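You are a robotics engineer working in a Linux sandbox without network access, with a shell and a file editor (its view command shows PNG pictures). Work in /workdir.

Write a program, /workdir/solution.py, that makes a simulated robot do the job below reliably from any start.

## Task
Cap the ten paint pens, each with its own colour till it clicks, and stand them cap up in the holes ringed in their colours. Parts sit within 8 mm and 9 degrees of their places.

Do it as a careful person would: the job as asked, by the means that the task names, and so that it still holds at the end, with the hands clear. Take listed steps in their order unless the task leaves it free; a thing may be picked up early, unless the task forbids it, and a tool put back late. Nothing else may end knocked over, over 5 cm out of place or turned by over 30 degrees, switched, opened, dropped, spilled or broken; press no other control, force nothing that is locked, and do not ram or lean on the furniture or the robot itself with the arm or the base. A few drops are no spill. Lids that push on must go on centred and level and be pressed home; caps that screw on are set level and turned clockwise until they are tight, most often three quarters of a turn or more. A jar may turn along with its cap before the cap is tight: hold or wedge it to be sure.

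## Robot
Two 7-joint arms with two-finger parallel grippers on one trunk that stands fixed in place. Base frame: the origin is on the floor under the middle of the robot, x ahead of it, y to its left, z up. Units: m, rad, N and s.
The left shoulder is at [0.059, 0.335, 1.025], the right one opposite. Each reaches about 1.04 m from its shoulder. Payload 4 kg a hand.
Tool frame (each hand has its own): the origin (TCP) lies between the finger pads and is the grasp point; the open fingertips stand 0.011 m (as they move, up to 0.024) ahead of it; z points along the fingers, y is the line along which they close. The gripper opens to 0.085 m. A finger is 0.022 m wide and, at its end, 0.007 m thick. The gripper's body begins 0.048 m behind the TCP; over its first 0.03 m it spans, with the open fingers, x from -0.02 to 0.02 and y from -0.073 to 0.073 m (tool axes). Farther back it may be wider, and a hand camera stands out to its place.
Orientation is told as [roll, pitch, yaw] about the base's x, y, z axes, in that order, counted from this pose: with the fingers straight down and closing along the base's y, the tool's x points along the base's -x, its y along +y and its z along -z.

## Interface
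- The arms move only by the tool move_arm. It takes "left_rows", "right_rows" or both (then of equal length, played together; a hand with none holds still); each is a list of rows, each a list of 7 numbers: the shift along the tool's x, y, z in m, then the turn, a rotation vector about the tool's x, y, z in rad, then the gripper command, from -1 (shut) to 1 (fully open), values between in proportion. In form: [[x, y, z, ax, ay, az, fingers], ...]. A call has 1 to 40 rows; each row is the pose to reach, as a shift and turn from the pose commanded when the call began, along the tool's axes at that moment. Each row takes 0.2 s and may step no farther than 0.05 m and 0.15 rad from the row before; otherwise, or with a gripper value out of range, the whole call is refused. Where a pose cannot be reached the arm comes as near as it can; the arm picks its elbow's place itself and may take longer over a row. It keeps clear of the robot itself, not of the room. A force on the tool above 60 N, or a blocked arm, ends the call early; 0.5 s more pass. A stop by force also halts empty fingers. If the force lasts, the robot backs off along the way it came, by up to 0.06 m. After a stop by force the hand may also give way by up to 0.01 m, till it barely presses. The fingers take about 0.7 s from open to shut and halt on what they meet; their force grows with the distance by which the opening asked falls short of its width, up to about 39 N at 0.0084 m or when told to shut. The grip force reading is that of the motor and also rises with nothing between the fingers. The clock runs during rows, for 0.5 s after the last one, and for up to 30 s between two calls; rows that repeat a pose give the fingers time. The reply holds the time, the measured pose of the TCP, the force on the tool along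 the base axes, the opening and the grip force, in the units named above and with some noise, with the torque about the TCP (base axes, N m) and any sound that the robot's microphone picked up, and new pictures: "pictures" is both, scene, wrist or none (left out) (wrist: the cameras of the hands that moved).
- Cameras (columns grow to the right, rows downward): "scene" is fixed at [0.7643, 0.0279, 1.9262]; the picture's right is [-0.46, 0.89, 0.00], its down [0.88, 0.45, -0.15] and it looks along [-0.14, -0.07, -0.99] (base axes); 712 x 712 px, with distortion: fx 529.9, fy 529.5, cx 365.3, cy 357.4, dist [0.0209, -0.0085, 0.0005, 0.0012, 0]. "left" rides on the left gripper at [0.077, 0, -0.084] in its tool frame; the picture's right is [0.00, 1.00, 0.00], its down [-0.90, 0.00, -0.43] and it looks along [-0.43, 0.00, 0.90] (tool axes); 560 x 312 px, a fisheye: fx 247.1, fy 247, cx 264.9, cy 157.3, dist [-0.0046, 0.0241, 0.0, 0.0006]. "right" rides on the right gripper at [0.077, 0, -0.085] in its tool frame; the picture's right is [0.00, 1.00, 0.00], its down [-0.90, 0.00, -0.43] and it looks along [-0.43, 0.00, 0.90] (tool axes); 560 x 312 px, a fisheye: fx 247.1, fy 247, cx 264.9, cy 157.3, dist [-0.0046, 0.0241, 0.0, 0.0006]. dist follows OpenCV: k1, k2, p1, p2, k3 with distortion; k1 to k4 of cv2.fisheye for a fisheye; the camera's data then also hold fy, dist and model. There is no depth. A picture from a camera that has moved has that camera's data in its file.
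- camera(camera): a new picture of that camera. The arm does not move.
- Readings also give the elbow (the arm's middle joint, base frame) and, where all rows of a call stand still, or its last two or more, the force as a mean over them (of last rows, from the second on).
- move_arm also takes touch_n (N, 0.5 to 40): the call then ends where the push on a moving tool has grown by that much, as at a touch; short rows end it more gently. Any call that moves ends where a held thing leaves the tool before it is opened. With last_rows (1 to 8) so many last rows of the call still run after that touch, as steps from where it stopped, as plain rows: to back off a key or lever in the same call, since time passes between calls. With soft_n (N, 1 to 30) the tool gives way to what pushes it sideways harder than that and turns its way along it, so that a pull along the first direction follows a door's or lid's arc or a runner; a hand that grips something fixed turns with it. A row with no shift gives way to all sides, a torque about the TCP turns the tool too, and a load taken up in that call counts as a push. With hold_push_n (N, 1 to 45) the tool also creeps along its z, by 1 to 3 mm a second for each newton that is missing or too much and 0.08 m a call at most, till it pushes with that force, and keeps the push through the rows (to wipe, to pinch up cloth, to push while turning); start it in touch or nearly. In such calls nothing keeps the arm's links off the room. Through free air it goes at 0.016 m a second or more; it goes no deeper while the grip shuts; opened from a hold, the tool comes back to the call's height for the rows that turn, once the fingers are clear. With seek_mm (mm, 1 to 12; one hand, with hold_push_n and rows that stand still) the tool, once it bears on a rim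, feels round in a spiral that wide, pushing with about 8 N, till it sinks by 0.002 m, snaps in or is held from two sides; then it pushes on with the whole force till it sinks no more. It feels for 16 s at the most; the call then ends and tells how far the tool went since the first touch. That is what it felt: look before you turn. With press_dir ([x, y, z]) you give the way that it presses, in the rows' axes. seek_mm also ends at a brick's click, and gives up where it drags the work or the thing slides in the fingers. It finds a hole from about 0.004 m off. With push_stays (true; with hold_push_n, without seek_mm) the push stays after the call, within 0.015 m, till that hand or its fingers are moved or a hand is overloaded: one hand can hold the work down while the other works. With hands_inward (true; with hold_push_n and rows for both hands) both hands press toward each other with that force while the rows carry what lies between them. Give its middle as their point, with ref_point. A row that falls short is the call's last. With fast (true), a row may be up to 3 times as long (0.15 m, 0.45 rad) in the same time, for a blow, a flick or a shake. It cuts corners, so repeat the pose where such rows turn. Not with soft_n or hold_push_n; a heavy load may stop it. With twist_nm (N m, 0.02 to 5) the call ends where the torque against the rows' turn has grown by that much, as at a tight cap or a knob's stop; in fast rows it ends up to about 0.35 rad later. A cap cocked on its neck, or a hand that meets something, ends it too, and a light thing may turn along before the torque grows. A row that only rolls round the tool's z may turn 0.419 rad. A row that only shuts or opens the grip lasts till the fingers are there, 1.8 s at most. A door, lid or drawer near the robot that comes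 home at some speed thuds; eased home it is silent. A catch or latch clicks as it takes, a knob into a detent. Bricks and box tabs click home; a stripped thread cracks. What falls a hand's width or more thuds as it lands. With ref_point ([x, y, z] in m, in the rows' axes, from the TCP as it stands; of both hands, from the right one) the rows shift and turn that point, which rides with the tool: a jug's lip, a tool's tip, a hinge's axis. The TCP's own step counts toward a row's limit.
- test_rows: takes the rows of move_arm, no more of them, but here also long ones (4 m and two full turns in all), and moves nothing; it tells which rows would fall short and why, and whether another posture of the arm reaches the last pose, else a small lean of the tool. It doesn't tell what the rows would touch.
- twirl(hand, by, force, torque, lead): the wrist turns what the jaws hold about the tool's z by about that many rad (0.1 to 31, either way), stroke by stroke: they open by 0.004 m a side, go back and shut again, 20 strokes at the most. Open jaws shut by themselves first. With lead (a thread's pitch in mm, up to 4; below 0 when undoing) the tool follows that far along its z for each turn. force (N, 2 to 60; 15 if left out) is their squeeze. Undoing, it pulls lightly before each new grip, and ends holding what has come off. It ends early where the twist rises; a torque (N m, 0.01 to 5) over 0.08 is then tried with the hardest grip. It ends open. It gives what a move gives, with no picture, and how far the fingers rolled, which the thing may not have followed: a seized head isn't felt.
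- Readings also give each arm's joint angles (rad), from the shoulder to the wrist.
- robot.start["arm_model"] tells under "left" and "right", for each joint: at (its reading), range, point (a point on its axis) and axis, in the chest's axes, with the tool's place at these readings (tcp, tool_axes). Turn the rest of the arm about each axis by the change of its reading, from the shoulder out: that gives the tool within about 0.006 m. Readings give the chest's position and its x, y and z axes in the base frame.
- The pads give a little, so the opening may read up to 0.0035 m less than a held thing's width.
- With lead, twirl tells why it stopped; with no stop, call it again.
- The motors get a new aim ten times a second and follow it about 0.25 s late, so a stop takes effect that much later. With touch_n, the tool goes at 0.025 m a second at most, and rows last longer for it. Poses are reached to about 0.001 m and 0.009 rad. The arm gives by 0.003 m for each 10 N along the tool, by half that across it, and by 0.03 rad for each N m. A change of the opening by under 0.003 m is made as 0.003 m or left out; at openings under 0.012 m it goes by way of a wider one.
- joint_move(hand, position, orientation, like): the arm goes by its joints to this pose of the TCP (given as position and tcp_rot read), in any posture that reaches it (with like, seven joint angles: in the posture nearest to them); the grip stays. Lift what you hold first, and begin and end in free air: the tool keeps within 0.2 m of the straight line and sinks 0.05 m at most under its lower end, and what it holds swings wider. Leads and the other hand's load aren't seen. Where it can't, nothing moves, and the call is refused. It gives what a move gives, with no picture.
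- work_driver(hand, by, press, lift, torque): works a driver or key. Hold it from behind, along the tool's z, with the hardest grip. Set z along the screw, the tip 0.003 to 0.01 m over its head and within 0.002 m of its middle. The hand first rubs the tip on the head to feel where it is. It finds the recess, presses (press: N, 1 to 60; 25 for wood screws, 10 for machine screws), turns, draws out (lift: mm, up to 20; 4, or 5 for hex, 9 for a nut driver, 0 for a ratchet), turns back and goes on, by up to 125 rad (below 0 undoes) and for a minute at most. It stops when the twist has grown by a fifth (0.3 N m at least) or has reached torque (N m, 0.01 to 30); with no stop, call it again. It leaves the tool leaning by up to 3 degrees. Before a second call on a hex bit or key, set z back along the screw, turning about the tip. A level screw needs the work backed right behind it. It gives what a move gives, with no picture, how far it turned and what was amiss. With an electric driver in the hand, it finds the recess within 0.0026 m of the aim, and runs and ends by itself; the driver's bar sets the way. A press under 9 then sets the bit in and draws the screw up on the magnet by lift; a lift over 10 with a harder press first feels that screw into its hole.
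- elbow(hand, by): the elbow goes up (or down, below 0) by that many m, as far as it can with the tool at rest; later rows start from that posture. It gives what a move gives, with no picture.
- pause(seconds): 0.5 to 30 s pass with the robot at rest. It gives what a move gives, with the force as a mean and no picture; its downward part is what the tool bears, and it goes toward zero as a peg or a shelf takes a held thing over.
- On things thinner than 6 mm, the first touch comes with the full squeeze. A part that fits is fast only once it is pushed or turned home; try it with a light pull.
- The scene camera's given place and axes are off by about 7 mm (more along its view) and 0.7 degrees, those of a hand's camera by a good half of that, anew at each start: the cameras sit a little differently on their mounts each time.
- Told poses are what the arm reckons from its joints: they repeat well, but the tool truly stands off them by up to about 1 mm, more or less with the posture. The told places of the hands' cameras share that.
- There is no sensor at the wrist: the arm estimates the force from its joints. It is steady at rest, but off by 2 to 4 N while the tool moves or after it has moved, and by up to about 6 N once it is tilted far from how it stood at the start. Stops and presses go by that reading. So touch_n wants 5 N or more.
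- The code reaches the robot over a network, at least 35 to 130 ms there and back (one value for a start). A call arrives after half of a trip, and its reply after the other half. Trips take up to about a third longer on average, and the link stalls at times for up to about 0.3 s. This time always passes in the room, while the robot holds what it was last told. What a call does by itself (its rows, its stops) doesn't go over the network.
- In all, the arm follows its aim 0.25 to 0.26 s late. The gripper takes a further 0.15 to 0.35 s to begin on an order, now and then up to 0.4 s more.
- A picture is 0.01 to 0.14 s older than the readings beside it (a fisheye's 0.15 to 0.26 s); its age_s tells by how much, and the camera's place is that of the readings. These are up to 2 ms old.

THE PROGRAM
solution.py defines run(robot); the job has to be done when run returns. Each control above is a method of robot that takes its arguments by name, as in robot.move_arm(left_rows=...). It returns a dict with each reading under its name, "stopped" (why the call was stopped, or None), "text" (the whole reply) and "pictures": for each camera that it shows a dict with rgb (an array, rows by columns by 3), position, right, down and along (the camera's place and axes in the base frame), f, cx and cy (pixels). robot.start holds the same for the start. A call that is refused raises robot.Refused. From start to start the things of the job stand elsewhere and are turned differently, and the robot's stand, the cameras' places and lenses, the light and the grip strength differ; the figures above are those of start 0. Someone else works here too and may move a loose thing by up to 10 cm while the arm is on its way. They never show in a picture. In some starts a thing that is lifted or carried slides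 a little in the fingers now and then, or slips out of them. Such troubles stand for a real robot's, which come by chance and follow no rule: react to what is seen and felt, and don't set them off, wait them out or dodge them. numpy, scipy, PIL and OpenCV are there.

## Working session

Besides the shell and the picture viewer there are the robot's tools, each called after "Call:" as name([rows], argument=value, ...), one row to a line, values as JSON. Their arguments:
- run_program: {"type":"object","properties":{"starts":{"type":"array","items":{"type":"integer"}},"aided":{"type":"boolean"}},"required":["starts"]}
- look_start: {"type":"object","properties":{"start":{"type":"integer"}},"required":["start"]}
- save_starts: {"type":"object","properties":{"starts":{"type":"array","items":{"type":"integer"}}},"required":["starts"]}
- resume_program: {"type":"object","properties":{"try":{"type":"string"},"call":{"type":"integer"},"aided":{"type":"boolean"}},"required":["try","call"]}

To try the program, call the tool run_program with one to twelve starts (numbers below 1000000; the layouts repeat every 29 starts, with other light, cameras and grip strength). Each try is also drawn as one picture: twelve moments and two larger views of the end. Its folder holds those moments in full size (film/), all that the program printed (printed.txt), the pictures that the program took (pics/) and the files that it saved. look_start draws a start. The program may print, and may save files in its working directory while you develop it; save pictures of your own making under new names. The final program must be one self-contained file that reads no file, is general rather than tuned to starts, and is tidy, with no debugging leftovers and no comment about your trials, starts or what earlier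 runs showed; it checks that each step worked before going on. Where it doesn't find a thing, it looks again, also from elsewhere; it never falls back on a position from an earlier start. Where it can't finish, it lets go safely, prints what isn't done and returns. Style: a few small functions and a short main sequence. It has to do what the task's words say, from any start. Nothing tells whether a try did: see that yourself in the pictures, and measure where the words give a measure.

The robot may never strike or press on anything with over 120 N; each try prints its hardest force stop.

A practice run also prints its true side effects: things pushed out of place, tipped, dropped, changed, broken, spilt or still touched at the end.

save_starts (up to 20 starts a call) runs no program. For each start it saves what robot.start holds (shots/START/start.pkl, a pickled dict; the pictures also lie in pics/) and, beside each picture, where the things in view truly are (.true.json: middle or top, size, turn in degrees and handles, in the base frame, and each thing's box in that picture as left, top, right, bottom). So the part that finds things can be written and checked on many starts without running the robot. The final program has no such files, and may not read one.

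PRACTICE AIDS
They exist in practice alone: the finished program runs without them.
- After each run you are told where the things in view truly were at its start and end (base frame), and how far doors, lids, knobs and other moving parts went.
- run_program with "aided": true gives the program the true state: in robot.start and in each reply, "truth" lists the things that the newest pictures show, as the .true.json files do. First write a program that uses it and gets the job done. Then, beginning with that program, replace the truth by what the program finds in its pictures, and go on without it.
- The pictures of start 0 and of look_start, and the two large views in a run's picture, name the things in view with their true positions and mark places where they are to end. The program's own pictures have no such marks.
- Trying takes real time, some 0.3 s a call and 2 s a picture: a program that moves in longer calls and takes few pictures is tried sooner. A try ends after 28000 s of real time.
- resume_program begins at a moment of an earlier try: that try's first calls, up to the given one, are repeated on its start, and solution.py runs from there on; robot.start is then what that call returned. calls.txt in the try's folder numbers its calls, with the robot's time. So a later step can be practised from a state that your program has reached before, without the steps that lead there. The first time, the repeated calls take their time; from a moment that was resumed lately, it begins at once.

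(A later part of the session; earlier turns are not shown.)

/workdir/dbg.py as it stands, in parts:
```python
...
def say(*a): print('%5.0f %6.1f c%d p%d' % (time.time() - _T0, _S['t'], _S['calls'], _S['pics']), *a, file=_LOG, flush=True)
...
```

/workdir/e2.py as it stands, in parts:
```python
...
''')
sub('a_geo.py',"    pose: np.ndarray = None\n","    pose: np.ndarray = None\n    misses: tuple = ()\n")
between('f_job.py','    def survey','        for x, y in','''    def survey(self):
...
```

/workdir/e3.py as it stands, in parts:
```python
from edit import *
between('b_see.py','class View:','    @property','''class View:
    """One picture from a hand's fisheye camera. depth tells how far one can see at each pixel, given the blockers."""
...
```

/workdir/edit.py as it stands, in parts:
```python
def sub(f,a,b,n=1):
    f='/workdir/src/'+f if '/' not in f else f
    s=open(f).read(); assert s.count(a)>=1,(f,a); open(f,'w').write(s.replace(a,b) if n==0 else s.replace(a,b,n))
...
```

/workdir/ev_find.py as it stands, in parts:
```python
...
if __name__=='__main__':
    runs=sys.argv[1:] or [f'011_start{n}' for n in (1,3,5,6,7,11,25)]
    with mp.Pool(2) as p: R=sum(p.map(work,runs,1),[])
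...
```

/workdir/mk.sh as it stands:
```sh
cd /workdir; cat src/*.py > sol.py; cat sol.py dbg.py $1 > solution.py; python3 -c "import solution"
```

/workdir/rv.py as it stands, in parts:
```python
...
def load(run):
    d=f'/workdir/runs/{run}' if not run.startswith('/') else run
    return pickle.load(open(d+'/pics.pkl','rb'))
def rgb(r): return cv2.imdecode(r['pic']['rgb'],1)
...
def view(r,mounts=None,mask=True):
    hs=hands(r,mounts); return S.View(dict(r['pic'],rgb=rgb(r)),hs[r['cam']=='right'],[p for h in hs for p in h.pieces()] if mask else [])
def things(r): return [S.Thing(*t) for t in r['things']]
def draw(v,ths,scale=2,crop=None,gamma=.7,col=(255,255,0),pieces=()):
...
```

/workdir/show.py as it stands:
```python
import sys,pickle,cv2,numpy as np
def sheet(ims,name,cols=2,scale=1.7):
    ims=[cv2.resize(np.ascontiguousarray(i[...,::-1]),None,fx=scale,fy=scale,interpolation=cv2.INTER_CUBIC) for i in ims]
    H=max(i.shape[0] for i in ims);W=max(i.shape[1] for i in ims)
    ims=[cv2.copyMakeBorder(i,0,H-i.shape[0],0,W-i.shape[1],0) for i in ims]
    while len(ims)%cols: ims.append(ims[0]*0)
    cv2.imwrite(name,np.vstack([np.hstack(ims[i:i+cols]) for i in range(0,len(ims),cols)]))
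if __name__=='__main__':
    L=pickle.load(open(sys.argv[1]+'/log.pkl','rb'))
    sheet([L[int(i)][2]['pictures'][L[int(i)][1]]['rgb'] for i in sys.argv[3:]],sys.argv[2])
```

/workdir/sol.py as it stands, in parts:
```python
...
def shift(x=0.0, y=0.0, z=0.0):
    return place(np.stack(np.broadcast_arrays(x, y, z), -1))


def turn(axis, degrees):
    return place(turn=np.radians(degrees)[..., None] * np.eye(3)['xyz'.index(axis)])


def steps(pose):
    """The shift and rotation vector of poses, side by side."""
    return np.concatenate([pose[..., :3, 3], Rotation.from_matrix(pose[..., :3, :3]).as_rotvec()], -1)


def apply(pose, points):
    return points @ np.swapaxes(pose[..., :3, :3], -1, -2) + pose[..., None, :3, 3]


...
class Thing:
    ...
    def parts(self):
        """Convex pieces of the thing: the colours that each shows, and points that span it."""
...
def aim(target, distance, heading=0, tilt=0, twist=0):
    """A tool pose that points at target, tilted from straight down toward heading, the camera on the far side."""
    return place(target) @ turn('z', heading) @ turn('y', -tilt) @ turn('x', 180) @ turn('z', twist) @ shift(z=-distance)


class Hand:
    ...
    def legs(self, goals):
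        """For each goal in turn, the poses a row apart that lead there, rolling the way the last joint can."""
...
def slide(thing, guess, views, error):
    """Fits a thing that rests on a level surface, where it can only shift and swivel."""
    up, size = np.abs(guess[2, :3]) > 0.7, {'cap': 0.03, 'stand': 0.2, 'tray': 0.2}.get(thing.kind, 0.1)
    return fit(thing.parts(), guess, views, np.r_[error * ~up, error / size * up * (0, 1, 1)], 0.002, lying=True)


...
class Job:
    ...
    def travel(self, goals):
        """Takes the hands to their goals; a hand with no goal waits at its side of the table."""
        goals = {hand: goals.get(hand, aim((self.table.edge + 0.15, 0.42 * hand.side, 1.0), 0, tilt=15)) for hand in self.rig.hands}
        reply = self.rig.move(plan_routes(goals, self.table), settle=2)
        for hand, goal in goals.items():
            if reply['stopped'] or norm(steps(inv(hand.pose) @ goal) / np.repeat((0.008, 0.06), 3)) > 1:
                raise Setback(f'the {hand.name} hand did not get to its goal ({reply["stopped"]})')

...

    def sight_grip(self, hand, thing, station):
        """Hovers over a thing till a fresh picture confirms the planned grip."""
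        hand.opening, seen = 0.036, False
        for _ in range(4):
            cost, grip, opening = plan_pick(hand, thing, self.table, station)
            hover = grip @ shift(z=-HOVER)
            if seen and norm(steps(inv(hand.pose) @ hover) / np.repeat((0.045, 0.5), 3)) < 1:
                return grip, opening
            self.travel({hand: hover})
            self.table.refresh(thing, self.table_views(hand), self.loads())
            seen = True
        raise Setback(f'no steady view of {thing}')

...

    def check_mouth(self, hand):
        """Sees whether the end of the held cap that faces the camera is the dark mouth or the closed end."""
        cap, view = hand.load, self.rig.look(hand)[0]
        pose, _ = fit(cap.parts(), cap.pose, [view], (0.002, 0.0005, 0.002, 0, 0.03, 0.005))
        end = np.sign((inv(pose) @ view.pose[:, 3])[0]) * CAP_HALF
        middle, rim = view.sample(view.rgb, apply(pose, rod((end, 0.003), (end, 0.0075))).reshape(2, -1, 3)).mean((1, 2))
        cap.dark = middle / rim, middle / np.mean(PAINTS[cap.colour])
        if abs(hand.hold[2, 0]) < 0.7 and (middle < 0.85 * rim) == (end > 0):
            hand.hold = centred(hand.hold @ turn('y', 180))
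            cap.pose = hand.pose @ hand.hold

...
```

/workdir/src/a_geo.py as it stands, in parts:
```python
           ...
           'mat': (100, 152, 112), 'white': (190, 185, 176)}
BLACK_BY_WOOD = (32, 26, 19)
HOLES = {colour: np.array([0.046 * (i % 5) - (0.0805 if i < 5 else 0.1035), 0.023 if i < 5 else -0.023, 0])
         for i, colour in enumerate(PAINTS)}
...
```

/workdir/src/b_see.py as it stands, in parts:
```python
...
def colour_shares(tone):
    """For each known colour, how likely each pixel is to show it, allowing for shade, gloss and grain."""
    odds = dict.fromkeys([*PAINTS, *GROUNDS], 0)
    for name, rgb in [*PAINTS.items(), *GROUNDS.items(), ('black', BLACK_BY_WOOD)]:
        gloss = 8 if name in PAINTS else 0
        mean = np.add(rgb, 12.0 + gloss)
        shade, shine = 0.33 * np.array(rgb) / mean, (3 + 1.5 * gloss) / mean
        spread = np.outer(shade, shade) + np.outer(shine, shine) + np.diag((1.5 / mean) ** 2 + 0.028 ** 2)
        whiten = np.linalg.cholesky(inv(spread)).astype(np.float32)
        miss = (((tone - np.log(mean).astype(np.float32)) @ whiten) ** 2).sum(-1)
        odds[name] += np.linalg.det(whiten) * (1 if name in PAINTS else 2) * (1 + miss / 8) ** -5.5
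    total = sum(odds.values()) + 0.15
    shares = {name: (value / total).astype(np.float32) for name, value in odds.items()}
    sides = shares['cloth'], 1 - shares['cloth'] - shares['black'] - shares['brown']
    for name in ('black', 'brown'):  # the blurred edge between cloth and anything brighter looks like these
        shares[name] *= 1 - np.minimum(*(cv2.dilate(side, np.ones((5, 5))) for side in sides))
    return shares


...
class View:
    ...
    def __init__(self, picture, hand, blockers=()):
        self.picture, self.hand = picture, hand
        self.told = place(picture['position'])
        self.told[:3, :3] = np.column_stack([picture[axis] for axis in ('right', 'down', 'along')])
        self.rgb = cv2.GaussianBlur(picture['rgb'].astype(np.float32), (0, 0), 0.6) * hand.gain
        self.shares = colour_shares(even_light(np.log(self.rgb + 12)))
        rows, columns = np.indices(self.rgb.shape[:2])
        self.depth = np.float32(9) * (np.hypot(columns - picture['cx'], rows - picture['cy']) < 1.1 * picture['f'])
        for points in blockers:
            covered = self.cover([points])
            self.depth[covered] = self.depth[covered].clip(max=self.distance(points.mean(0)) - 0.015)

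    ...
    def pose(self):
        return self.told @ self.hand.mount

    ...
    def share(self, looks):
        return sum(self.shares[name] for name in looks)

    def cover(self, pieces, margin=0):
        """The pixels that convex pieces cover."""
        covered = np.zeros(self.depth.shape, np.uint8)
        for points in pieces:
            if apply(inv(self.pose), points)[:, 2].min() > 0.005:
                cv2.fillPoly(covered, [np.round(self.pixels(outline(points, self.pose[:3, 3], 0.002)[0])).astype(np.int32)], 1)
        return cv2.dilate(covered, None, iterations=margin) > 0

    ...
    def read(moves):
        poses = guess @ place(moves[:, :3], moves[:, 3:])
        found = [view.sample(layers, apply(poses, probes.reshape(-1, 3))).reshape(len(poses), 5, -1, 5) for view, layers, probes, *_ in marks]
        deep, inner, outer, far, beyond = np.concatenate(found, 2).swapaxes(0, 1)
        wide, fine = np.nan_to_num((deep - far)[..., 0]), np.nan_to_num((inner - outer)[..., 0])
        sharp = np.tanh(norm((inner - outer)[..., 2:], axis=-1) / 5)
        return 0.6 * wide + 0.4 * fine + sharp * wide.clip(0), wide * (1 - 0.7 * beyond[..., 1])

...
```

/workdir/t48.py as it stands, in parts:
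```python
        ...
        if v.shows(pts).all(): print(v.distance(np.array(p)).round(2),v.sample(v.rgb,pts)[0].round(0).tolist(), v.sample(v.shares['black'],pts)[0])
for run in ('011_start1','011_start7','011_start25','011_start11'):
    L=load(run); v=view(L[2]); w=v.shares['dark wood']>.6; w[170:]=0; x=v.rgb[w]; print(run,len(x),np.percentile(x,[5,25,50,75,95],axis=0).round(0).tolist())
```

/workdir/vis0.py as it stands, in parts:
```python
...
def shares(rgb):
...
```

View /workdir/v/a.png

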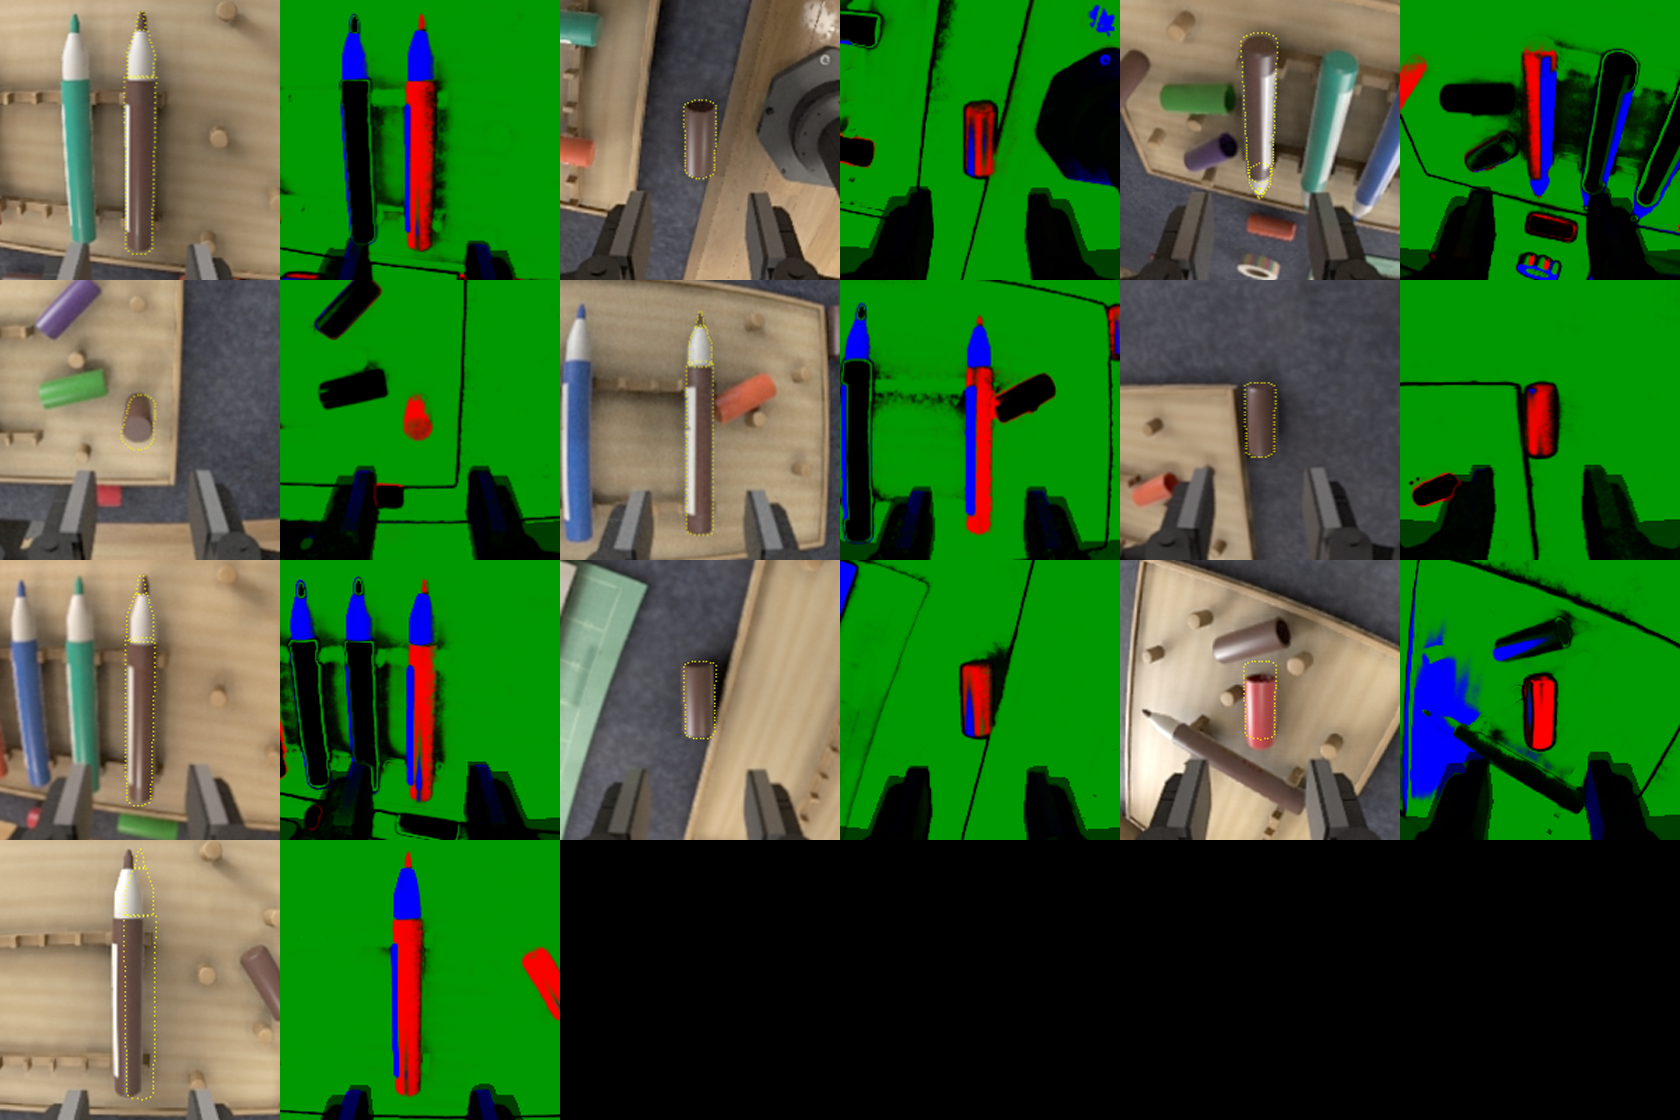

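```bash
cd /workdir && cat > t50.py <<'E'
from rv import *
from numpy.linalg import norm,inv
P={'brown':[],'black':[],'purple':[]}
for n in (1,3,5,6,7,11,25):
    L=load(f'011_start{n}')
    for i,r in enumerate(L):
        if r['tag'] not in('sight_grip','check_mouth'): continue
        v=None
        for t in things(r):
            if t.colour in P and t.kind in('cap','pen') and t.pose[2,3]<.8 and t.pose[0,3]<.76 and norm(t.pose[:3,3]-r['pic']['position'])<.26:
                v=v or view(r); p,m=S.slide(t,t.pose,[v],.002)
                if m<.35: continue
                pts=t.parts()[0][1]; c=v.cover([S.apply(p,pts)]); c=cv2.erode(c.astype('u1'),None,iterations=2)>0; c&=v.depth>1
                x=v.rgb[c]
                if t.kind=='pen': x=v.rgb[c&~(cv2.dilate((v.rgb.min(-1)>110).astype('u1'),None,iterations=3)>0)]
                P[t.colour].append(x[np.random.permutation(len(x))[:300]])
pickle.dump(P,open('cache/px.pkl','wb'))
from scipy.cluster.vq import kmeans2
for c,x in P.items():
    x=np.vstack(x); l=np.log(x+12); f=np.c_[l.mean(1)*.15,l[:,0]-l[:,1],l[:,1]-l[:,2]]; k,lab=kmeans2(f,7,minit='++',seed=1); sh=S.colour_shares(l[None].astype('f').repeat(9,0))
    print(c,len(x))
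    for j in range(7):
        m=lab==j; top=sorted(((s[4][m].mean(),nm) for nm,s in sh.items()),reverse=True)[:3]; print('  ',x[m].mean(0).round(),'%.2f'%m.mean(),[(nm,round(float(a),2)) for a,nm in top])
r=load('011_start25')[95]; v=view(r); ths=things(r); th=next(t for t in ths if (t.kind,t.colour)==('cap','red'))
for k in range(4):
    p,m=S.slide(th,th.pose,[v],.004); print((inv(th.pose)@p)[:3,3]*1e3,m)
print([(t.kind,t.pose[:3,3]) for t in ths if t.colour=='red'], [h['load'] for h in r['hands']])
E
python3 t50.py
```

```text
brown 21706
   [72. 48. 41.] 0.23 [('brown', 0.97), ('dark wood', 0.01), ('black', 0.01)]
   [89. 68. 63.] 0.16 [('brown', 0.76), ('pale wood', 0.14), ('black', 0.09)]
   [87. 68. 53.] 0.02 [('brown', 0.31), ('wood', 0.3), ('pale wood', 0.16)]
   [115.  99.  98.] 0.07 [('white', 0.34), ('brown', 0.26), ('pale wood', 0.19)]
   [85. 60. 53.] 0.26 [('brown', 0.97), ('black', 0.01), ('pale wood', 0.01)]
   [53. 36. 28.] 0.07 [('brown', 0.62), ('dark wood', 0.27), ('black', 0.08)]
   [57. 41. 35.] 0.21 [('brown', 0.84), ('black', 0.11), ('dark wood', 0.03)]
black 17145
   [36. 35. 33.] 0.22 [('black', 0.95), ('white', 0.01), ('cloth', 0.01)]
   [35. 28. 20.] 0.03 [('black', 0.79), ('dark wood', 0.12), ('wood', 0.04)]
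   [39. 35. 30.] 0.09 [('black', 0.91), ('pale wood', 0.04), ('brown', 0.01)]
   [71. 71. 73.] 0.16 [('black', 0.75), ('cloth', 0.11), ('white', 0.08)]
   [32. 28. 26.] 0.06 [('black', 0.93), ('brown', 0.01), ('pale wood', 0.01)]
   [43. 42. 43.] 0.37 [('black', 0.91), ('cloth', 0.05), ('white', 0.01)]
   [24. 23. 25.] 0.08 [('black', 0.78), ('cloth', 0.17), ('white', 0.0)]
purple 20890
   [ 71.  49. 100.] 0.31 [('purple', 1.0), ('cloth', 0.0), ('yellow', 0.0)]
   [48. 34. 57.] 0.09 [('purple', 0.94), ('cloth', 0.02), ('black', 0.0)]
   [112. 100. 139.] 0.08 [('purple', 0.7), ('cloth', 0.25), ('blue', 0.01)]
   [ 80.  61. 107.] 0.14 [('purple', 0.99), ('cloth', 0.0), ('blue', 0.0)]
   [57. 44. 52.] 0.01 [('black', 0.27), ('cloth', 0.2), ('purple', 0.16)]
   [ 69.  45. 102.] 0.20 [('purple', 0.99), ('cloth', 0.0), ('green', 0.0)]
   [55. 37. 72.] 0.17 [('purple', 0.99), ('cloth', 0.0), ('black', 0.0)]
[8.7 5.5 0. ] 0.21753087785572442
[ 8.8  5.6 -0. ] 0.21696075072418378
[8.7 5.6 0. ] 0.21701598324881996
[ 8.7  5.6 -0. ] 0.21749697971058898
[('pen', array([0.7, 0.4, 1. ])), ('cap', array([ 0.7, -0.5,  0.8]))] [('pen', 'red'), None]
```

```bash
cd /workdir && python3 - <<'E'
from edit import *
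sub('a_geo.py',"BLACK_BY_WOOD = (32, 26, 19)\n","SHEENS = [('black', (32, 26, 19)), ('brown', (46, 28, 20)), ('brown', (88, 70, 67))]  # mirroring wood or a lamp\n")
sub('b_see.py',"('black', BLACK_BY_WOOD)]","*SHEENS]")
sub('b_see.py',"""        return sum(self.shares[name] for name in looks)
""","""        \"\"\"How likely each pixel is to show one of these colours, with thin glints filled in.\"\"\"
        return cv2.morphologyEx(sum(self.shares[name] for name in looks), cv2.MORPH_CLOSE, np.ones((7, 7)))
""")
E
bash mk.sh; time python3 ev_near.py; time python3 ev_find.py
```

```text
pen red     true 65 71 74 75 65 69  wrong 0.23  err 1.0 1.6
pen orange  true 70 69 70 71 67 65 68  wrong 0.02  err 1.0 2.3
pen yellow  true 85 71 88 78 84 87  wrong 0.00  err 0.6 1.5
pen green   true 61 72 69 65 68 79 71  wrong 0.02  err 1.2 1.5
pen teal    true 66 72 67 67 76 67  wrong 0.04  err 1.6 2.6
pen blue    true 75 68 75 63 59 68 71  wrong 0.05  err 1.6 2.2
pen purple  true 73 75 67 69 75 73 77  wrong 0.02  err 0.9 2.1
pen pink    true 63 64 66 66 65 67  wrong 0.08  err 1.0 1.9
pen brown   true 61 35 57 61 51 60 61  wrong 0.16  err 1.0 2.0
pen black   true 36 36 30 74 62 39 35 35 79 34  wrong 0.17  err 191.2 196.4
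cap red     true 99 69 87 94 72 55  wrong 0.29  err 1.8 1.9
cap orange  true 81 95 83 93 98 99 97 92  wrong 0.08  err 1.0 1.3
cap yellow  true 96 89 99 99 98 96 90  wrong 0.00  err 1.0 1.5
cap green   true 98 95 90 83 99 87 87 98  wrong 0.01  err 1.1 1.6
cap teal    true 99 93 96 95 91 98  wrong 0.02  err 1.2 1.5
cap blue    true 99 97 99 99 99 99 99 97 99  wrong 0.01  err 0.0 0.0
cap purple  true 90 86 98 89 98 96 95 95 89  wrong 0.01  err 0.0 0.0
cap pink    true 96 79 97 99 97 80 97  wrong 0.26  err 0.0 0.0
cap brown   true 70 62 62 88 73 90 68 91 91  wrong 0.36  err 0.0 0.0
cap black   true 86 89 76 73 90 79  wrong 0.09  err 0.0 0.0
capped pen black   true 23 32 14 31 14  wrong 0.11  err 453.1 489.2
stand [0.0, 0.74, 0.81, 0.88, 0.89, 0.89, 0.91, 0.91, 0.91, 0.94, 0.94, 0.94, 0.97, 0.97, 0.97, 1.0]
011_start3 stand 0.80 trays 0.87 0.85
011_start6 stand 0.76 trays 0.80 0.91
011_start11 stand 0.86 trays 0.92 0.81
011_start1 stand 0.76 trays 0.89 0.88
011_start5 stand 0.85 trays 0.85 0.86
011_start7 stand 0.77 trays 0.83 0.86
011_start25 stand 0.89 trays 0.85 0.95
pen red     true 66 68 74 67 68 69 69  false 39 45 31 24 32 34 32  err 2.1
pen orange  true 67 64 67 67 62 58 70  false 40 37 25 41 38 22 34  err 1.9
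pen yellow  true 78 81 88 78 83 81 79  false 37 38 25 37 43 35 38  err 1.2
pen green   true 67 74 77 68 70 71 74  false 41 33 40 43 46 34 39  err 1.3
pen teal    true 76 68 71 75 70 64 75  false 35 38 31 44 41 38 41  err 2.1
pen blue    true 73 67 69 70 68 61 78  false 40 39 41 35 42 33 43  err 2.5
pen purple  true 72 72 77 71 73 76 73  false 42 39 40 39 34 37 28  err 1.7
pen pink    true 71 66 72 71 64 61 71  false 38 39 40 40  0 30 35  err 1.8
pen brown   true 69 57 60 63 66 63 59  false 26  4 27 25 25 32 26  err 1.8
pen black   true 52 63 64 52 56 54 55  false 51 43 32 36 50 40 49  err 1.4
cap red     true 99 99 94 97 79 94 84  false 17 15  0  1 15 56 16  err 2.1
cap orange  true 97 93 85 97 99 98 90  false 17 18 10 36  9 45  6  err 1.5
cap yellow  true 97 99 99 99 98 88 99  false  4  8  0 16  4 14 22  err 1.2
cap green   true 91 90 97 98 97 96 97  false  1  0  1  0  0  0  1  err 1.7
cap teal    true 97 99 92 99 98 90 97  false  6  7  6  6  4  6  4  err 1.6
cap blue    true 98 99 99 92 99 95 99  false 10 13  0  9  7 14  0  err 0.0
cap purple  true 96 92 95 99 91 95 94  false  0  0  0  0  0  0  0  err 0.0
cap pink    true 91 93 97 99 74 87 98  false 27 26  8 14 30  0 25  err 0.0
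cap brown   true 87 75 87 88 88 88 73  false 26 28 27 31 26 27 27  err 0.0
cap black   true 70 81 79 83 63 77 86  false 42 49 53 39 38 48 53  err 0.0
real	0m43.033s
user	1m14.567s
sys	0m0.672s

real	6m36.855s
user	11m4.751s
sys	0m8.001s
```

```bash
cd /workdir && grep -n "SETBACK\|FINISH\|PUT_DOWN" runs/011_start11/log.txt | sed 's/  */ /g' | cut -c1-150 | head -40; cat runs/011_start11/printed.txt | tail -3
```

```text
33: 180 31.8 c18 p12 FINISH_PEN green
79: 329 120.7 c56 p23 FINISH_PEN orange
125: 443 177.7 c94 p34 FINISH_PEN purple
144: 472 198.7 c107 p36 SETBACK the purple cap was missed
145: 472 198.7 c107 p36 FINISH_PEN purple
205: 647 276.6 c148 p52 FINISH_PEN teal
251: 771 340.3 c186 p63 FINISH_PEN blue
298: 884 402.5 c224 p74 FINISH_PEN red
324: 942 433.8 c243 p79 SETBACK the red cap did not click; it touched 34 mm short
325: 942 433.8 c243 p79 FINISH_PEN red
354: 1038 471.7 c268 p87 FINISH_PEN pink
401: 1161 533.3 c306 p98 FINISH_PEN yellow
456: 1304 601.0 c352 p111 FINISH_PEN brown
473: 1336 621.7 c364 p113 PUT_DOWN right
479: 1352 630.0 c369 p113 SETBACK the brown cap was held by the fingertips only and is laid in the open
480: 1352 630.0 c369 p113 FINISH_PEN brown
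518: 1450 675.6 c401 p123 FINISH_PEN black
576: 1628 766.1 c450 p142 SETBACK the right hand did not get to its goal (None)
577: 1628 766.1 c450 p142 FINISH_PEN black
580: 1629 767.1 c451 p142 SETBACK the right hand did not get to its goal (None)
581: 1629 767.1 c451 p142 FINISH_PEN black
584: 1631 768.1 c452 p142 SETBACK the right hand did not get to its goal (None)
585: 1631 768.1 c452 p142 FINISH_PEN black
588: 1632 769.2 c453 p142 SETBACK the right hand did not get to its goal (None)
589: 1632 769.2 c453 p142 FINISH_PEN black
592: 1634 770.2 c454 p142 SETBACK the right hand did not get to its goal (None)
593: 1634 770.2 c454 p142 PUT_DOWN left
600: 1656 786.8 c460 p142 FINISH_PEN black
604: 1663 791.8 c462 p143 SETBACK the black capped pen is not where it was
605: 1663 791.8 c462 p143 FINISH_PEN black
625: 1727 825.7 c482 p156 SETBACK the black capped pen is not where it was
626: 1727 825.7 c482 p156 FINISH_PEN black
662: 1838 888.5 c520 p181 SETBACK the black capped pen is not where it was
663: 1838 888.5 c520 p181 FINISH_PEN black
691: 1920 937.6 c549 p200 SETBACK the black capped pen is not where it was
692: 1920 937.6 c549 p200 FINISH_PEN black
720: 2009 985.4 c578 p219 SETBACK the black capped pen is not where it was
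Setback: the black capped pen is not where it was
Setback: the black capped pen is not where it was
Not done: black
```

```bash
cd /workdir && sed -n '555,604p' runs/011_start11/log.txt | sed 's/array//; s/  */ /g; s/F\[[^]]*\]//g' | cut -c1-220; python3 - <<'E'
from rv import *
L=load('011_start11')
ims=[draw(view(L[i],mask=False),[t for t in things(L[i]) if t.colour=='black']) for i in (140,141,142,146)]
print([ (t['centre'],t['tilt']) for t in L[146]['truth'] if t['name']=='black paint pen'])
sheet(ims,'v/a.png',2,.8)
E
```

```text
 1568 735.1 c433 p138 mv 15 l* p[ 585.1 98.4 1035.5] w16.4  q[-1. 1.8 -0.4 0.5 -0.2] r* p[ 616. -23.7 1044. ] w15.2  q[ 0.8 1.4 -1.3 1.4 0.6]
 1572 735.1 c435 p140 hold left cap [ 1.9 23.7 -5.7] -> [ 3.5 22.8 -4.9] match 0.49 true None
 1572 735.1 c435 p140 hold right pen [ 12.2 22.7 -22.3] -> [ 9.7 25.5 -19.5] match 0.49 true (([11.1, 22.8, 0.1]), 90, 88)
 1572 735.1 c435 p140 meet cost 0.1 roll 270 [-48.5 18.6 -5.7] pen [ 629. -5.2 1028.7 18.3 1.8]
 1578 738.3 c436 p140 mv 7 l* p[ 709.1 39.2 1046.3] w16.4  q[-0.7 1.3 -0.3 0.7 -0.4]
 1583 740.5 c437 p140 mv 1 {'touch_n': 9} l* p[ 669.3 26.2 1045.4] w16.4  q[-0.8 1.4 -0.3 0.6 -0.4] r p[ 616. -23.4 1043.5] w15.2  q[ 0.8 1.4 -1.3 1.4 0.6]
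 1588 742.7 c438 p140 mv 8 snap l* p[ 667.4 25.2 1045.3] w16.4  q[-0.8 1.4 -0.3 0.6 -0.4]
 1590 743.8 c439 p140 mv 1 l* p[ 667.3 26.3 1044.3] w32.4  q[-0.8 1.4 -0.3 0.6 -0.4]
 1592 745.0 c440 p140 mv 3 l* p[ 643.5 74.4 1089.7] w32.4  q[-0.9 1.5 -0.3 0.7 -0.4]
 1592 745.0 c440 p140 HAND_OVER right 
 1598 748.9 c441 p140 mv 16 l* p[ 667.7 164.3 1058.7] w32.4  q[-1.2 1.2 -0.1 1. 0.5] r* p[ 643.8 -42.8 1025.4] w15.2  q[ 0.7 1.8 -1.8 1.1 2.8]
 1602 748.9 c443 p142 hold right capped pen [ 9.7 25.5 -19.5] -> [ 8.7 23.5 -20.8] match 0.43 true (([11.9, 23. , -0.2]), 62, 61)
 1602 748.9 c443 p142 meet cost 0.9 roll 270 [-0. 72. 90.] pen [ 652.4 -19.8 1020.7 98.7 29. ]
 1605 751.4 c444 p142 mv 5 l* p[ 637.3 76.9 1076.2] w32.4  q[-1.2 1.3 -0.1 0.8 0.4]
 1607 752.4 c445 p142 mv 2 l* p[ 643. 41.9 1055.2] w32.4  q[-1.2 1.4 -0.1 0.8 0.4]
 1609 753.6 c446 p142 mv 1 l* p[ 643. 42. 1055.3] w16.8  q[-1.2 1.4 -0.1 0.8 0.4]
 1611 754.8 c447 p142 mv 1 r* p[ 644. -42.8 1025.3] w32.0  q[ 0.7 1.8 -1.8 1.1 2.8]
 1613 755.9 c448 p142 mv 3 r* p[ 609.9 -95.1 1058.3] w31.6  q[ 0.8 1.9 -1.7 1.2 2.8]
 1613 755.9 c448 p142 STAND_PEN left
 1625 764.5 c449 p142 mv 40 l* p[ 579.7 203.6 1049.9] w16.8  q[-0.3 1.1 0.2 1.5 -1.3] r* p[462.3 87.9 983.7] w31.6  q[ 1.1 2.2 -2.9 0.2 -2.3]
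 1628 766.1 c450 p142 mv 15 l* p[ 579.6 203.7 1050. ] w16.8  q[-0.3 1.1 0.2 1.5 -1.3] r* p[445.8 107.8 976.1] w31.6  q[ 1.1 2.1 -3.1 0.2 -2.8]
 1628 766.1 c450 p142 SETBACK the right hand did not get to its goal (None)
 1628 766.1 c450 p142 FINISH_PEN black
 1628 766.1 c450 p142 STAND_PEN left
 1629 767.1 c451 p142 mv 12 l* p[ 579.8 203.6 1050.2] w16.8  q[-0.3 1.1 0.2 1.5 -1.3] r* p[446. 107.5 976.1] w31.6  q[ 1.1 2.1 -3.1 0.2 -2.8]
 1629 767.1 c451 p142 SETBACK the right hand did not get to its goal (None)
 1629 767.1 c451 p142 FINISH_PEN black
 1629 767.1 c451 p142 STAND_PEN left
 1631 768.1 c452 p142 mv 12 l* p[ 578.7 203.2 1050.9] w16.8  q[-0.3 1.1 0.2 1.5 -1.3] r* p[446. 107.5 976.1] w31.6  q[ 1.1 2.1 -3.1 0.2 -2.8]
 1631 768.1 c452 p142 SETBACK the right hand did not get to its goal (None)
 1631 768.1 c452 p142 FINISH_PEN black
 1631 768.1 c452 p142 STAND_PEN left
 1632 769.2 c453 p142 mv 12 l* p[ 580.3 203.6 1050.1] w16.8  q[-0.3 1.1 0.2 1.5 -1.3] r* p[445.9 107.5 976. ] w31.6  q[ 1.1 2.1 -3.1 0.2 -2.8]
 1632 769.2 c453 p142 SETBACK the right hand did not get to its goal (None)
 1632 769.2 c453 p142 FINISH_PEN black
 1632 769.2 c453 p142 STAND_PEN left
 1634 770.2 c454 p142 mv 12 l* p[ 579.4 203.7 1050.6] w16.8  q[-0.3 1.1 0.2 1.5 -1.3] r* p[446. 107.4 976. ] w31.6  q[ 1.1 2.1 -3.1 0.2 -2.8]
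 1634 770.2 c454 p142 SETBACK the right hand did not get to its goal (None)
 1634 770.2 c454 p142 PUT_DOWN left
 1647 778.9 c455 p142 mv 39 l* p[570.6 10.9 976.5] w16.8  q[-0.6 0.9 0.4 1.5 -0.4] r* p[ 638.9 -419.8 1001.1] w31.6  q[-1.6 1.3 -2. -1.5 2.6]
 1649 780.2 c456 p142 mv 4 l* p[569.7 11.5 910.8] w16.8  q[-0.6 1.1 0.4 1.3 -0.5]
 1650 781.3 c457 p142 mv 1 {'touch_n': 7} l* p[570.8 11.2 896.4] w16.8  q[-0.5 1.1 0.4 1.3 -0.5] r p[ 638.9 -419.8 1001.1] w31.6  q[-1.6 1.3 -2. -1.5 2.6]
 1652 782.5 c458 p142 mv 1 l* p[570.5 10.9 897.2] w27.6  q[-0.5 1.1 0.4 1.3 -0.5]
 1653 783.6 c459 p142 mv 3 l* p[570.4 10.8 967.7] w27.6  q[-0.5 1. 0.4 1.5 -0.4]
 1656 786.8 c460 p142 mv 13 l* p[ 640.6 420. 1000. ] w27.6  q[-0.6 1.3 0.3 1. -0.1] r* p[ 640.3 -420.7 1000.2] w31.6  q[-1.6 1.3 -2. -1.5 2.6]
 1656 786.8 c460 p142 FINISH_PEN black
 1657 786.8 c460 p142 PICK left capped pen 
 1662 791.8 c461 p142 mv 14 l* p[567.8 10.8 919.1] w35.6  q[-0.5 1.1 0.4 1.3 -0.8] r* p[ 639.9 -419.5 1000.1] w31.6  q[-1.6 1.3 -2. -1.5 2.6]
 1663 791.8 c462 p143 lose black capped pen [570.6 11.3 824.8 -20.1 90. ] match 0.18 err [0.6 0.3 0.8]
 1663 791.8 c462 p143 SETBACK the black capped pen is not where it was
[([0.57, 0.011, 0.824], 0)]
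```

```bash
cd /workdir && cat > probe2.py <<'E'
def probe(robot):
    job = Job(robot); rig = job.rig; L, R = rig.hands
    def show(tag, r):
        for h in rig.hands: h.read(r)
        say(tag, 't', r['time'], r['stopped'], [(h.name, P(h.pose), np.array(r[h.name + '_joint angles']).round(2).tolist(), r[h.name + '_elbow']) for h in rig.hands])
    def rows(h, poses): return np.c_[steps(inv(h.pose) @ poses), np.zeros(len(poses))].tolist()
    t = time.time(); r = robot.test_rows(left_rows=rows(L, L.legs([shift(z=.03) @ L.pose])[0])); say('ok', r, time.time() - t)
    r = robot.test_rows(left_rows=rows(L, (shift(x=np.linspace(.1, .7, 7)) @ L.pose)), right_rows=rows(R, shift(x=np.linspace(.01, .07, 7)) @ R.pose)); say('far', r)
    r = robot.test_rows(left_rows=rows(L, (shift(y=np.linspace(-.1, -.35, 4)) @ L.pose))); say('cross', r)
    for h in rig.hands:
        t = time.time(); r = robot.elbow(hand=h.name, by=0.3); show('elbow', r); say(r['text'][:200], time.time() - t)
    r = robot.elbow(hand='left', by=0.3); show('elbow again', r)
    job.travel({})
    for h in rig.hands:
        pose = aim((0.6, 0.4 * h.side, 1.12), 0)
        t = time.time()
        r = robot.joint_move(hand=h.name, position=pose[:3, 3].tolist(), orientation=Rotation.from_matrix((pose @ turn('y', 180))[:3, :3]).as_euler('xyz').tolist(), like=[0, .5, 0, 1.4, 0, 1.2, 0])
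        show('joint', r); say(r['text'][:200], time.time() - t)
    r = robot.joint_move(hand='left', position=[.6, .4, 1.12], orientation=[0, 0, np.pi], like=[0, .5, 0, 1.4, 3, -1.2, -3]); show('flipped', r)
    r = robot.joint_move(hand='left', position=[.6, .4, 1.12], orientation=[0, 0, np.pi], like=[0, .5, 0, 1.4, 0, 1.2, 0]); show('back', r)
    say(robot.start['arm_model']['left'])
E
bash mk.sh probe2.py
```

```text
(no output)
```

Call:
run_program(starts=[0], aided=true)

```text
start 0: the program ran to its end; ended at 51 s after 11 calls; force stops 0; side effects: none; picture: runs/012_start0/film.png
truly, at the start (base frame, m): pen stand middle [0.689, -0.026, 0.781], turned 40.0 degrees; red paint pen middle [0.673, 0.255, 0.781], turned -90.0 degrees; orange paint pen middle [0.673, -0.221, 0.781], turned -90.0 degrees; yellow paint pen middle [0.673, 0.323, 0.781], turned -90.0 degrees; green paint pen middle [0.673, 0.187, 0.781], turned -90.0 degrees; teal paint pen middle [0.673, -0.289, 0.781], turned -90.0 degrees; blue paint pen middle [0.673, -0.255, 0.781], turned -90.0 degrees; purple paint pen middle [0.673, 0.289, 0.781], turned -90.0 degrees; pink paint pen middle [0.673, -0.187, 0.781], turned -90.0 degrees; brown paint pen middle [0.673, -0.323, 0.781], turned -90.0 degrees; black paint pen middle [0.673, 0.221, 0.781], turned -90.0 degrees; red pen cap middle [0.609, -0.445, 0.768], turned 49.0 degrees; orange pen cap middle [0.75, -0.507, 0.768], turned 29.0 degrees; yellow pen cap middle [0.567, 0.359, 0.768], turned -147.0 degrees; green pen cap middle [0.783, -0.18, 0.768], turned -161.0 degrees; teal pen cap middle [0.565, 0.429, 0.768], turned 119.0 degrees
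truly, at the end (base frame, m): pen stand middle [0.689, -0.026, 0.781], turned 40.0 degrees; red paint pen middle [0.673, 0.255, 0.781], turned -90.0 degrees; orange paint pen middle [0.673, -0.221, 0.781], turned -90.0 degrees; yellow paint pen middle [0.673, 0.323, 0.781], turned -90.0 degrees; green paint pen middle [0.673, 0.187, 0.781], turned -90.0 degrees; teal paint pen middle [0.673, -0.289, 0.781], turned -90.0 degrees; blue paint pen middle [0.673, -0.255, 0.781], turned -90.0 degrees; purple paint pen middle [0.673, 0.289, 0.781], turned -90.0 degrees; pink paint pen middle [0.673, -0.187, 0.781], turned -90.0 degrees; brown paint pen middle [0.673, -0.323, 0.781], turned -90.0 degrees; black paint pen middle [0.673, 0.221, 0.781], turned -90.0 degrees; red pen cap middle [0.609, -0.445, 0.768], turned 49.0 degrees; orange pen cap middle [0.75, -0.507, 0.768], turned 29.0 degrees; yellow pen cap middle [0.567, 0.359, 0.768], turned -147.0 degrees; green pen cap middle [0.783, -0.18, 0.768], turned -161.0 degrees; teal pen cap middle [0.565, 0.429, 0.768], turned 119.0 degrees
```

```bash
cd /workdir && sed 's/array//g; s/  */ /g' runs/012_start0/log.txt | cut -c1-900
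```

```text
 1 0.0 c0 p0 ok {'stopped': None, 'text': 'every row is in reach', 'every row is in reach': '', 'truth': [{'name': 'pen stand', 'centre': [0.689, -0.026, 0.781], 'size': [0.256, 0.094, 0.042], 'yaw': 40.0, 'tilt': 0, 'foot_top_z': [0.76, 0.802]}, {'name': 'red paint pen', 'centre': [0.673, 0.255, 0.781], 'size': [0.015, 0.015, 0.128], 'yaw': -90.0, 'tilt': 90, 'foot_top_z': [0.773, 0.788]}, {'name': 'orange paint pen', 'centre': [0.673, -0.221, 0.781], 'size': [0.015, 0.015, 0.128], 'yaw': -90.0, 'tilt': 90, 'foot_top_z': [0.773, 0.788]}, {'name': 'yellow paint pen', 'centre': [0.673, 0.323, 0.781], 'size': [0.015, 0.015, 0.128], 'yaw': -90.0, 'tilt': 90, 'foot_top_z': [0.773, 0.788]}, {'name': 'green paint pen', 'centre': [0.673, 0.187, 0.781], 'size': [0.015, 0.015, 0.128], 'yaw': -90.0, 'tilt': 90, 'foot_top_z': [0.773, 0.788]}, {'name': 'teal paint pen', 'centre': [0.673, -0.289, 0.7
 2 0.0 c0 p0 far {'stopped': None, 'text': 'left hand would fall short: row 3, 4, 5, 6, 7 (row 3: joint 4 at its end (1 is at the shoulder); short by 0.098 m and 0.0 rad; no clear posture reaches the last pose from here)', 'left hand would fall short': 'row 3, 4, 5, 6, 7 (row 3: joint 4 at its end (1 is at the shoulder); short by 0.098 m and 0.0 rad; no clear posture reaches the last pose from here)', 'truth': [{'name': 'pen stand', 'centre': [0.689, -0.026, 0.781], 'size': [0.256, 0.094, 0.042], 'yaw': 40.0, 'tilt': 0, 'foot_top_z': [0.76, 0.802]}, {'name': 'red paint pen', 'centre': [0.673, 0.255, 0.781], 'size': [0.015, 0.015, 0.128], 'yaw': -90.0, 'tilt': 90, 'foot_top_z': [0.773, 0.788]}, {'name': 'orange paint pen', 'centre': [0.673, -0.221, 0.781], 'size': [0.015, 0.015, 0.128], 'yaw': -90.0, 'tilt': 90, 'foot_top_z': [0.773, 0.788]}, {'name': 'yellow paint pen', 'centre':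 [0.673,
 3 0.0 c0 p0 cross {'stopped': None, 'text': 'left hand would fall short: row 3, 4 (row 3: the arm would meet the other arm; short by 0.01 m and 0.0 rad; no clear posture reaches the last pose from here; it does with the tool turned by [-0.524, 0.0, 0.0] rad about the base axes)', 'left hand would fall short': 'row 3, 4 (row 3: the arm would meet the other arm; short by 0.01 m and 0.0 rad; no clear posture reaches the last pose from here; it does with the tool turned by [-0.524, 0.0, 0.0] rad about the base axes)', 'truth': [{'name': 'pen stand', 'centre': [0.689, -0.026, 0.781], 'size': [0.256, 0.094, 0.042], 'yaw': 40.0, 'tilt': 0, 'foot_top_z': [0.76, 0.802]}, {'name': 'red paint pen', 'centre': [0.673, 0.255, 0.781], 'size': [0.015, 0.015, 0.128], 'yaw': -90.0, 'tilt': 90, 'foot_top_z': [0.773, 0.788]}, {'name': 'orange paint pen', 'centre': [0.673, -0.221, 0.781], 'size': [0.015, 0.
 4 0.0 c0 p0 elbow t 2.5 None [('left', ([ 509.9, 186.9, 1026.3, 180. , -0.1]), [0.1, 0.43, -0.32, 1.4, 0.13, 1.34, 2.72], [0.233, 0.318, 1.4082]), ('right', ([ 517. , -168.2, 1034.2, 179.8, 0.1]), [-0.1, 0.54, -0.75, 1.32, 0.36, 1.42, 2.51], [0.27, -0.3569, 1.3881])]
 4 0.0 c0 p0 time: 2.5
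left_position: [0.5099, 0.1869, 1.0263]
left_tcp_rot: [0.0, -0.002, 0.0]
left_contact_force: [0.2, 1.1, 0.3]
left_torque: [-0.23, 0.08, 0.08]
left_grip_width: 0.0852
left_grasp_force: 0.1
le 1.395921230316162
 5 0.0 c0 p0 elbow t 4.2 None [('left', ([ 510. , 187. , 1026.1, 180. , -0. ]), [0.1, 0.43, -0.32, 1.4, 0.13, 1.34, 2.72], [0.2339, 0.318, 1.408]), ('right', ([ 516.9, -168. , 1034.3, 179.8, -0. ]), [0.16, 0.45, -0.29, 1.33, 0.13, 1.38, 2.7], [0.2409, -0.3072, 1.4039])]
 5 0.0 c0 p0 time: 4.2
left_position: [0.51, 0.187, 1.0261]
left_tcp_rot: [0.0, 0.0, 0.0]
left_contact_force: [0.2, 1.0, 0.2]
left_torque: [-0.22, 0.08, 0.07]
left_grip_width: 0.0852
left_grasp_force: 0.1
left_joi 1.3007347583770752
 6 0.0 c0 p0 elbow again t 5.1 None [('left', ([ 510. , 187. , 1026.3, 180. , -0. ]), [0.1, 0.43, -0.32, 1.4, 0.13, 1.34, 2.72], [0.2329, 0.3179, 1.408]), ('right', ([ 517. , -168.1, 1034.3, 179.8, -0. ]), [0.16, 0.45, -0.29, 1.33, 0.13, 1.38, 2.7], [0.242, -0.307, 1.4039])]
 13 11.5 c1 p0 mv 26 l* p[ 691.2 420.2 1000. ] w30.0 F[ 1. 0.3 -0.5] q[ 0.4 1.1 -0.3 1.1 0.4] r* p[ 691.7 -419.6 999.9] w30.4 F[0. 1.2 0.6] q[ 0.4 1.1 -0.4 1.2 0.4]
 16 11.5 c1 p0 joint t 14.0 None [('left', ([ 600. , 399.8, 1120.7, -0.2, 0.1]), [-0.07, 0.59, 0.15, 0.8, -0.09, 1.75, 0.18], [0.294, 0.3519, 1.374]), ('right', ([ 691.7, -419.7, 999.4, 0.2, 14.9]), [0.06, 0.66, 0.44, 1.14, -0.37, 1.15, 0.38], [0.3199, -0.3211, 1.3562])]
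 16 11.5 c1 p0 time: 14.0
left_position: [0.6, 0.3998, 1.1207]
left_tcp_rot: [0.006, 0.002, 3.138]
left_contact_force: [1.6, 1.1, -0.6]
left_torque: [-0.27, 0.17, 0.01]
left_grip_width: 0.03
left_grasp_force: 0.0
le 3.061866521835327
 18 11.5 c1 p0 joint t 16.5 None [('left', ([ 600.2, 399.8, 1120.2, -0.2, -0. ]), [-0.07, 0.59, 0.15, 0.8, -0.09, 1.75, 0.18], [0.2948, 0.3521, 1.373]), ('right', ([ 599.8, -400.2, 1119.8, -0.1, -0. ]), [-0.08, 0.59, 0.14, 0.81, -0.08, 1.75, 0.18], [0.294, -0.353, 1.3741])]
 18 11.5 c1 p0 time: 16.5
left_position: [0.6002, 0.3998, 1.1202]
left_tcp_rot: [0.006, 0.0, 3.138]
left_contact_force: [1.9, 0.2, -0.6]
left_torque: [-0.15, 0.22, 0.09]
left_grip_width: 0.03
left_grasp_force: 0.1
l 2.4983034133911133
 34 11.5 c1 p0 flipped t 30.9 None [('left', ([ 599.8, 399.8, 1120. , -0.3, 0.2]), [-0.03, 0.59, 0.24, 0.81, 3.0, -1.75, -2.93], [0.295, 0.3419, 1.3741]), ('right', ([ 600. , -400. , 1119.4, 0. , -0. ]), [-0.08, 0.59, 0.14, 0.8, -0.08, 1.75, 0.18], [0.294, -0.353, 1.3741])]
 53 11.5 c1 p0 back t 51.0 None [('left', ([ 599.6, 399.4, 1120.3, 0.3, 0.1]), [-0.07, 0.59, 0.13, 0.81, -0.07, 1.74, 0.16], [0.293, 0.353, 1.375]), ('right', ([ 600. , -400. , 1119.4, 0. , -0. ]), [-0.08, 0.59, 0.14, 0.8, -0.08, 1.75, 0.18], [0.294, -0.353, 1.3741])]
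 53 11.5 c1 p0 {'at': [-0.16895, 0.5215, -0.78732, 1.38597, 0.36774, 1.38282, 2.52322], 'range': [[-3.05433, 3.05433], [-2.19911, 2.19911], [-3.05433, 3.05433], [0.03491, 2.53073], [-3.05433, 3.05433], [-2.04204, 2.04204], [-3.05433, 3.05433]], 'point': [[0.06, 0.33, -0.1284], [0.0591, 0.3353, 0.0], [0.1613, 0.3592, 0.1824], [0.2616, 0.3717, 0.3671], [0.4252, 0.2478, 0.3305], [0.5099, 0.1873, 0.3108], [0.5099, 0.1871, 0.1433]], 'axis': [[0.0, 0.0, -1.0], [-0.1681, 0.9858, 0.0], [0.4911, 0.0838, 0.8671], [0.4869, 0.799, -0.353], [0.8003, -0.57, -0.1863], [0.5802, 0.8145, 0.0002], [0.0007, -0.0002, -1.0]], 'slides': [False, False, False, False, False, False, False], 'tcp': [0.51, 0.1871, 0.0013], 'tool_axes': [[-1.0, 0.0006, -0.0007], [0.0006, 1.0, -0.0002], [0.0007, -0.0002, -1.0]]}
 53 11.5 c1 p0 END
```

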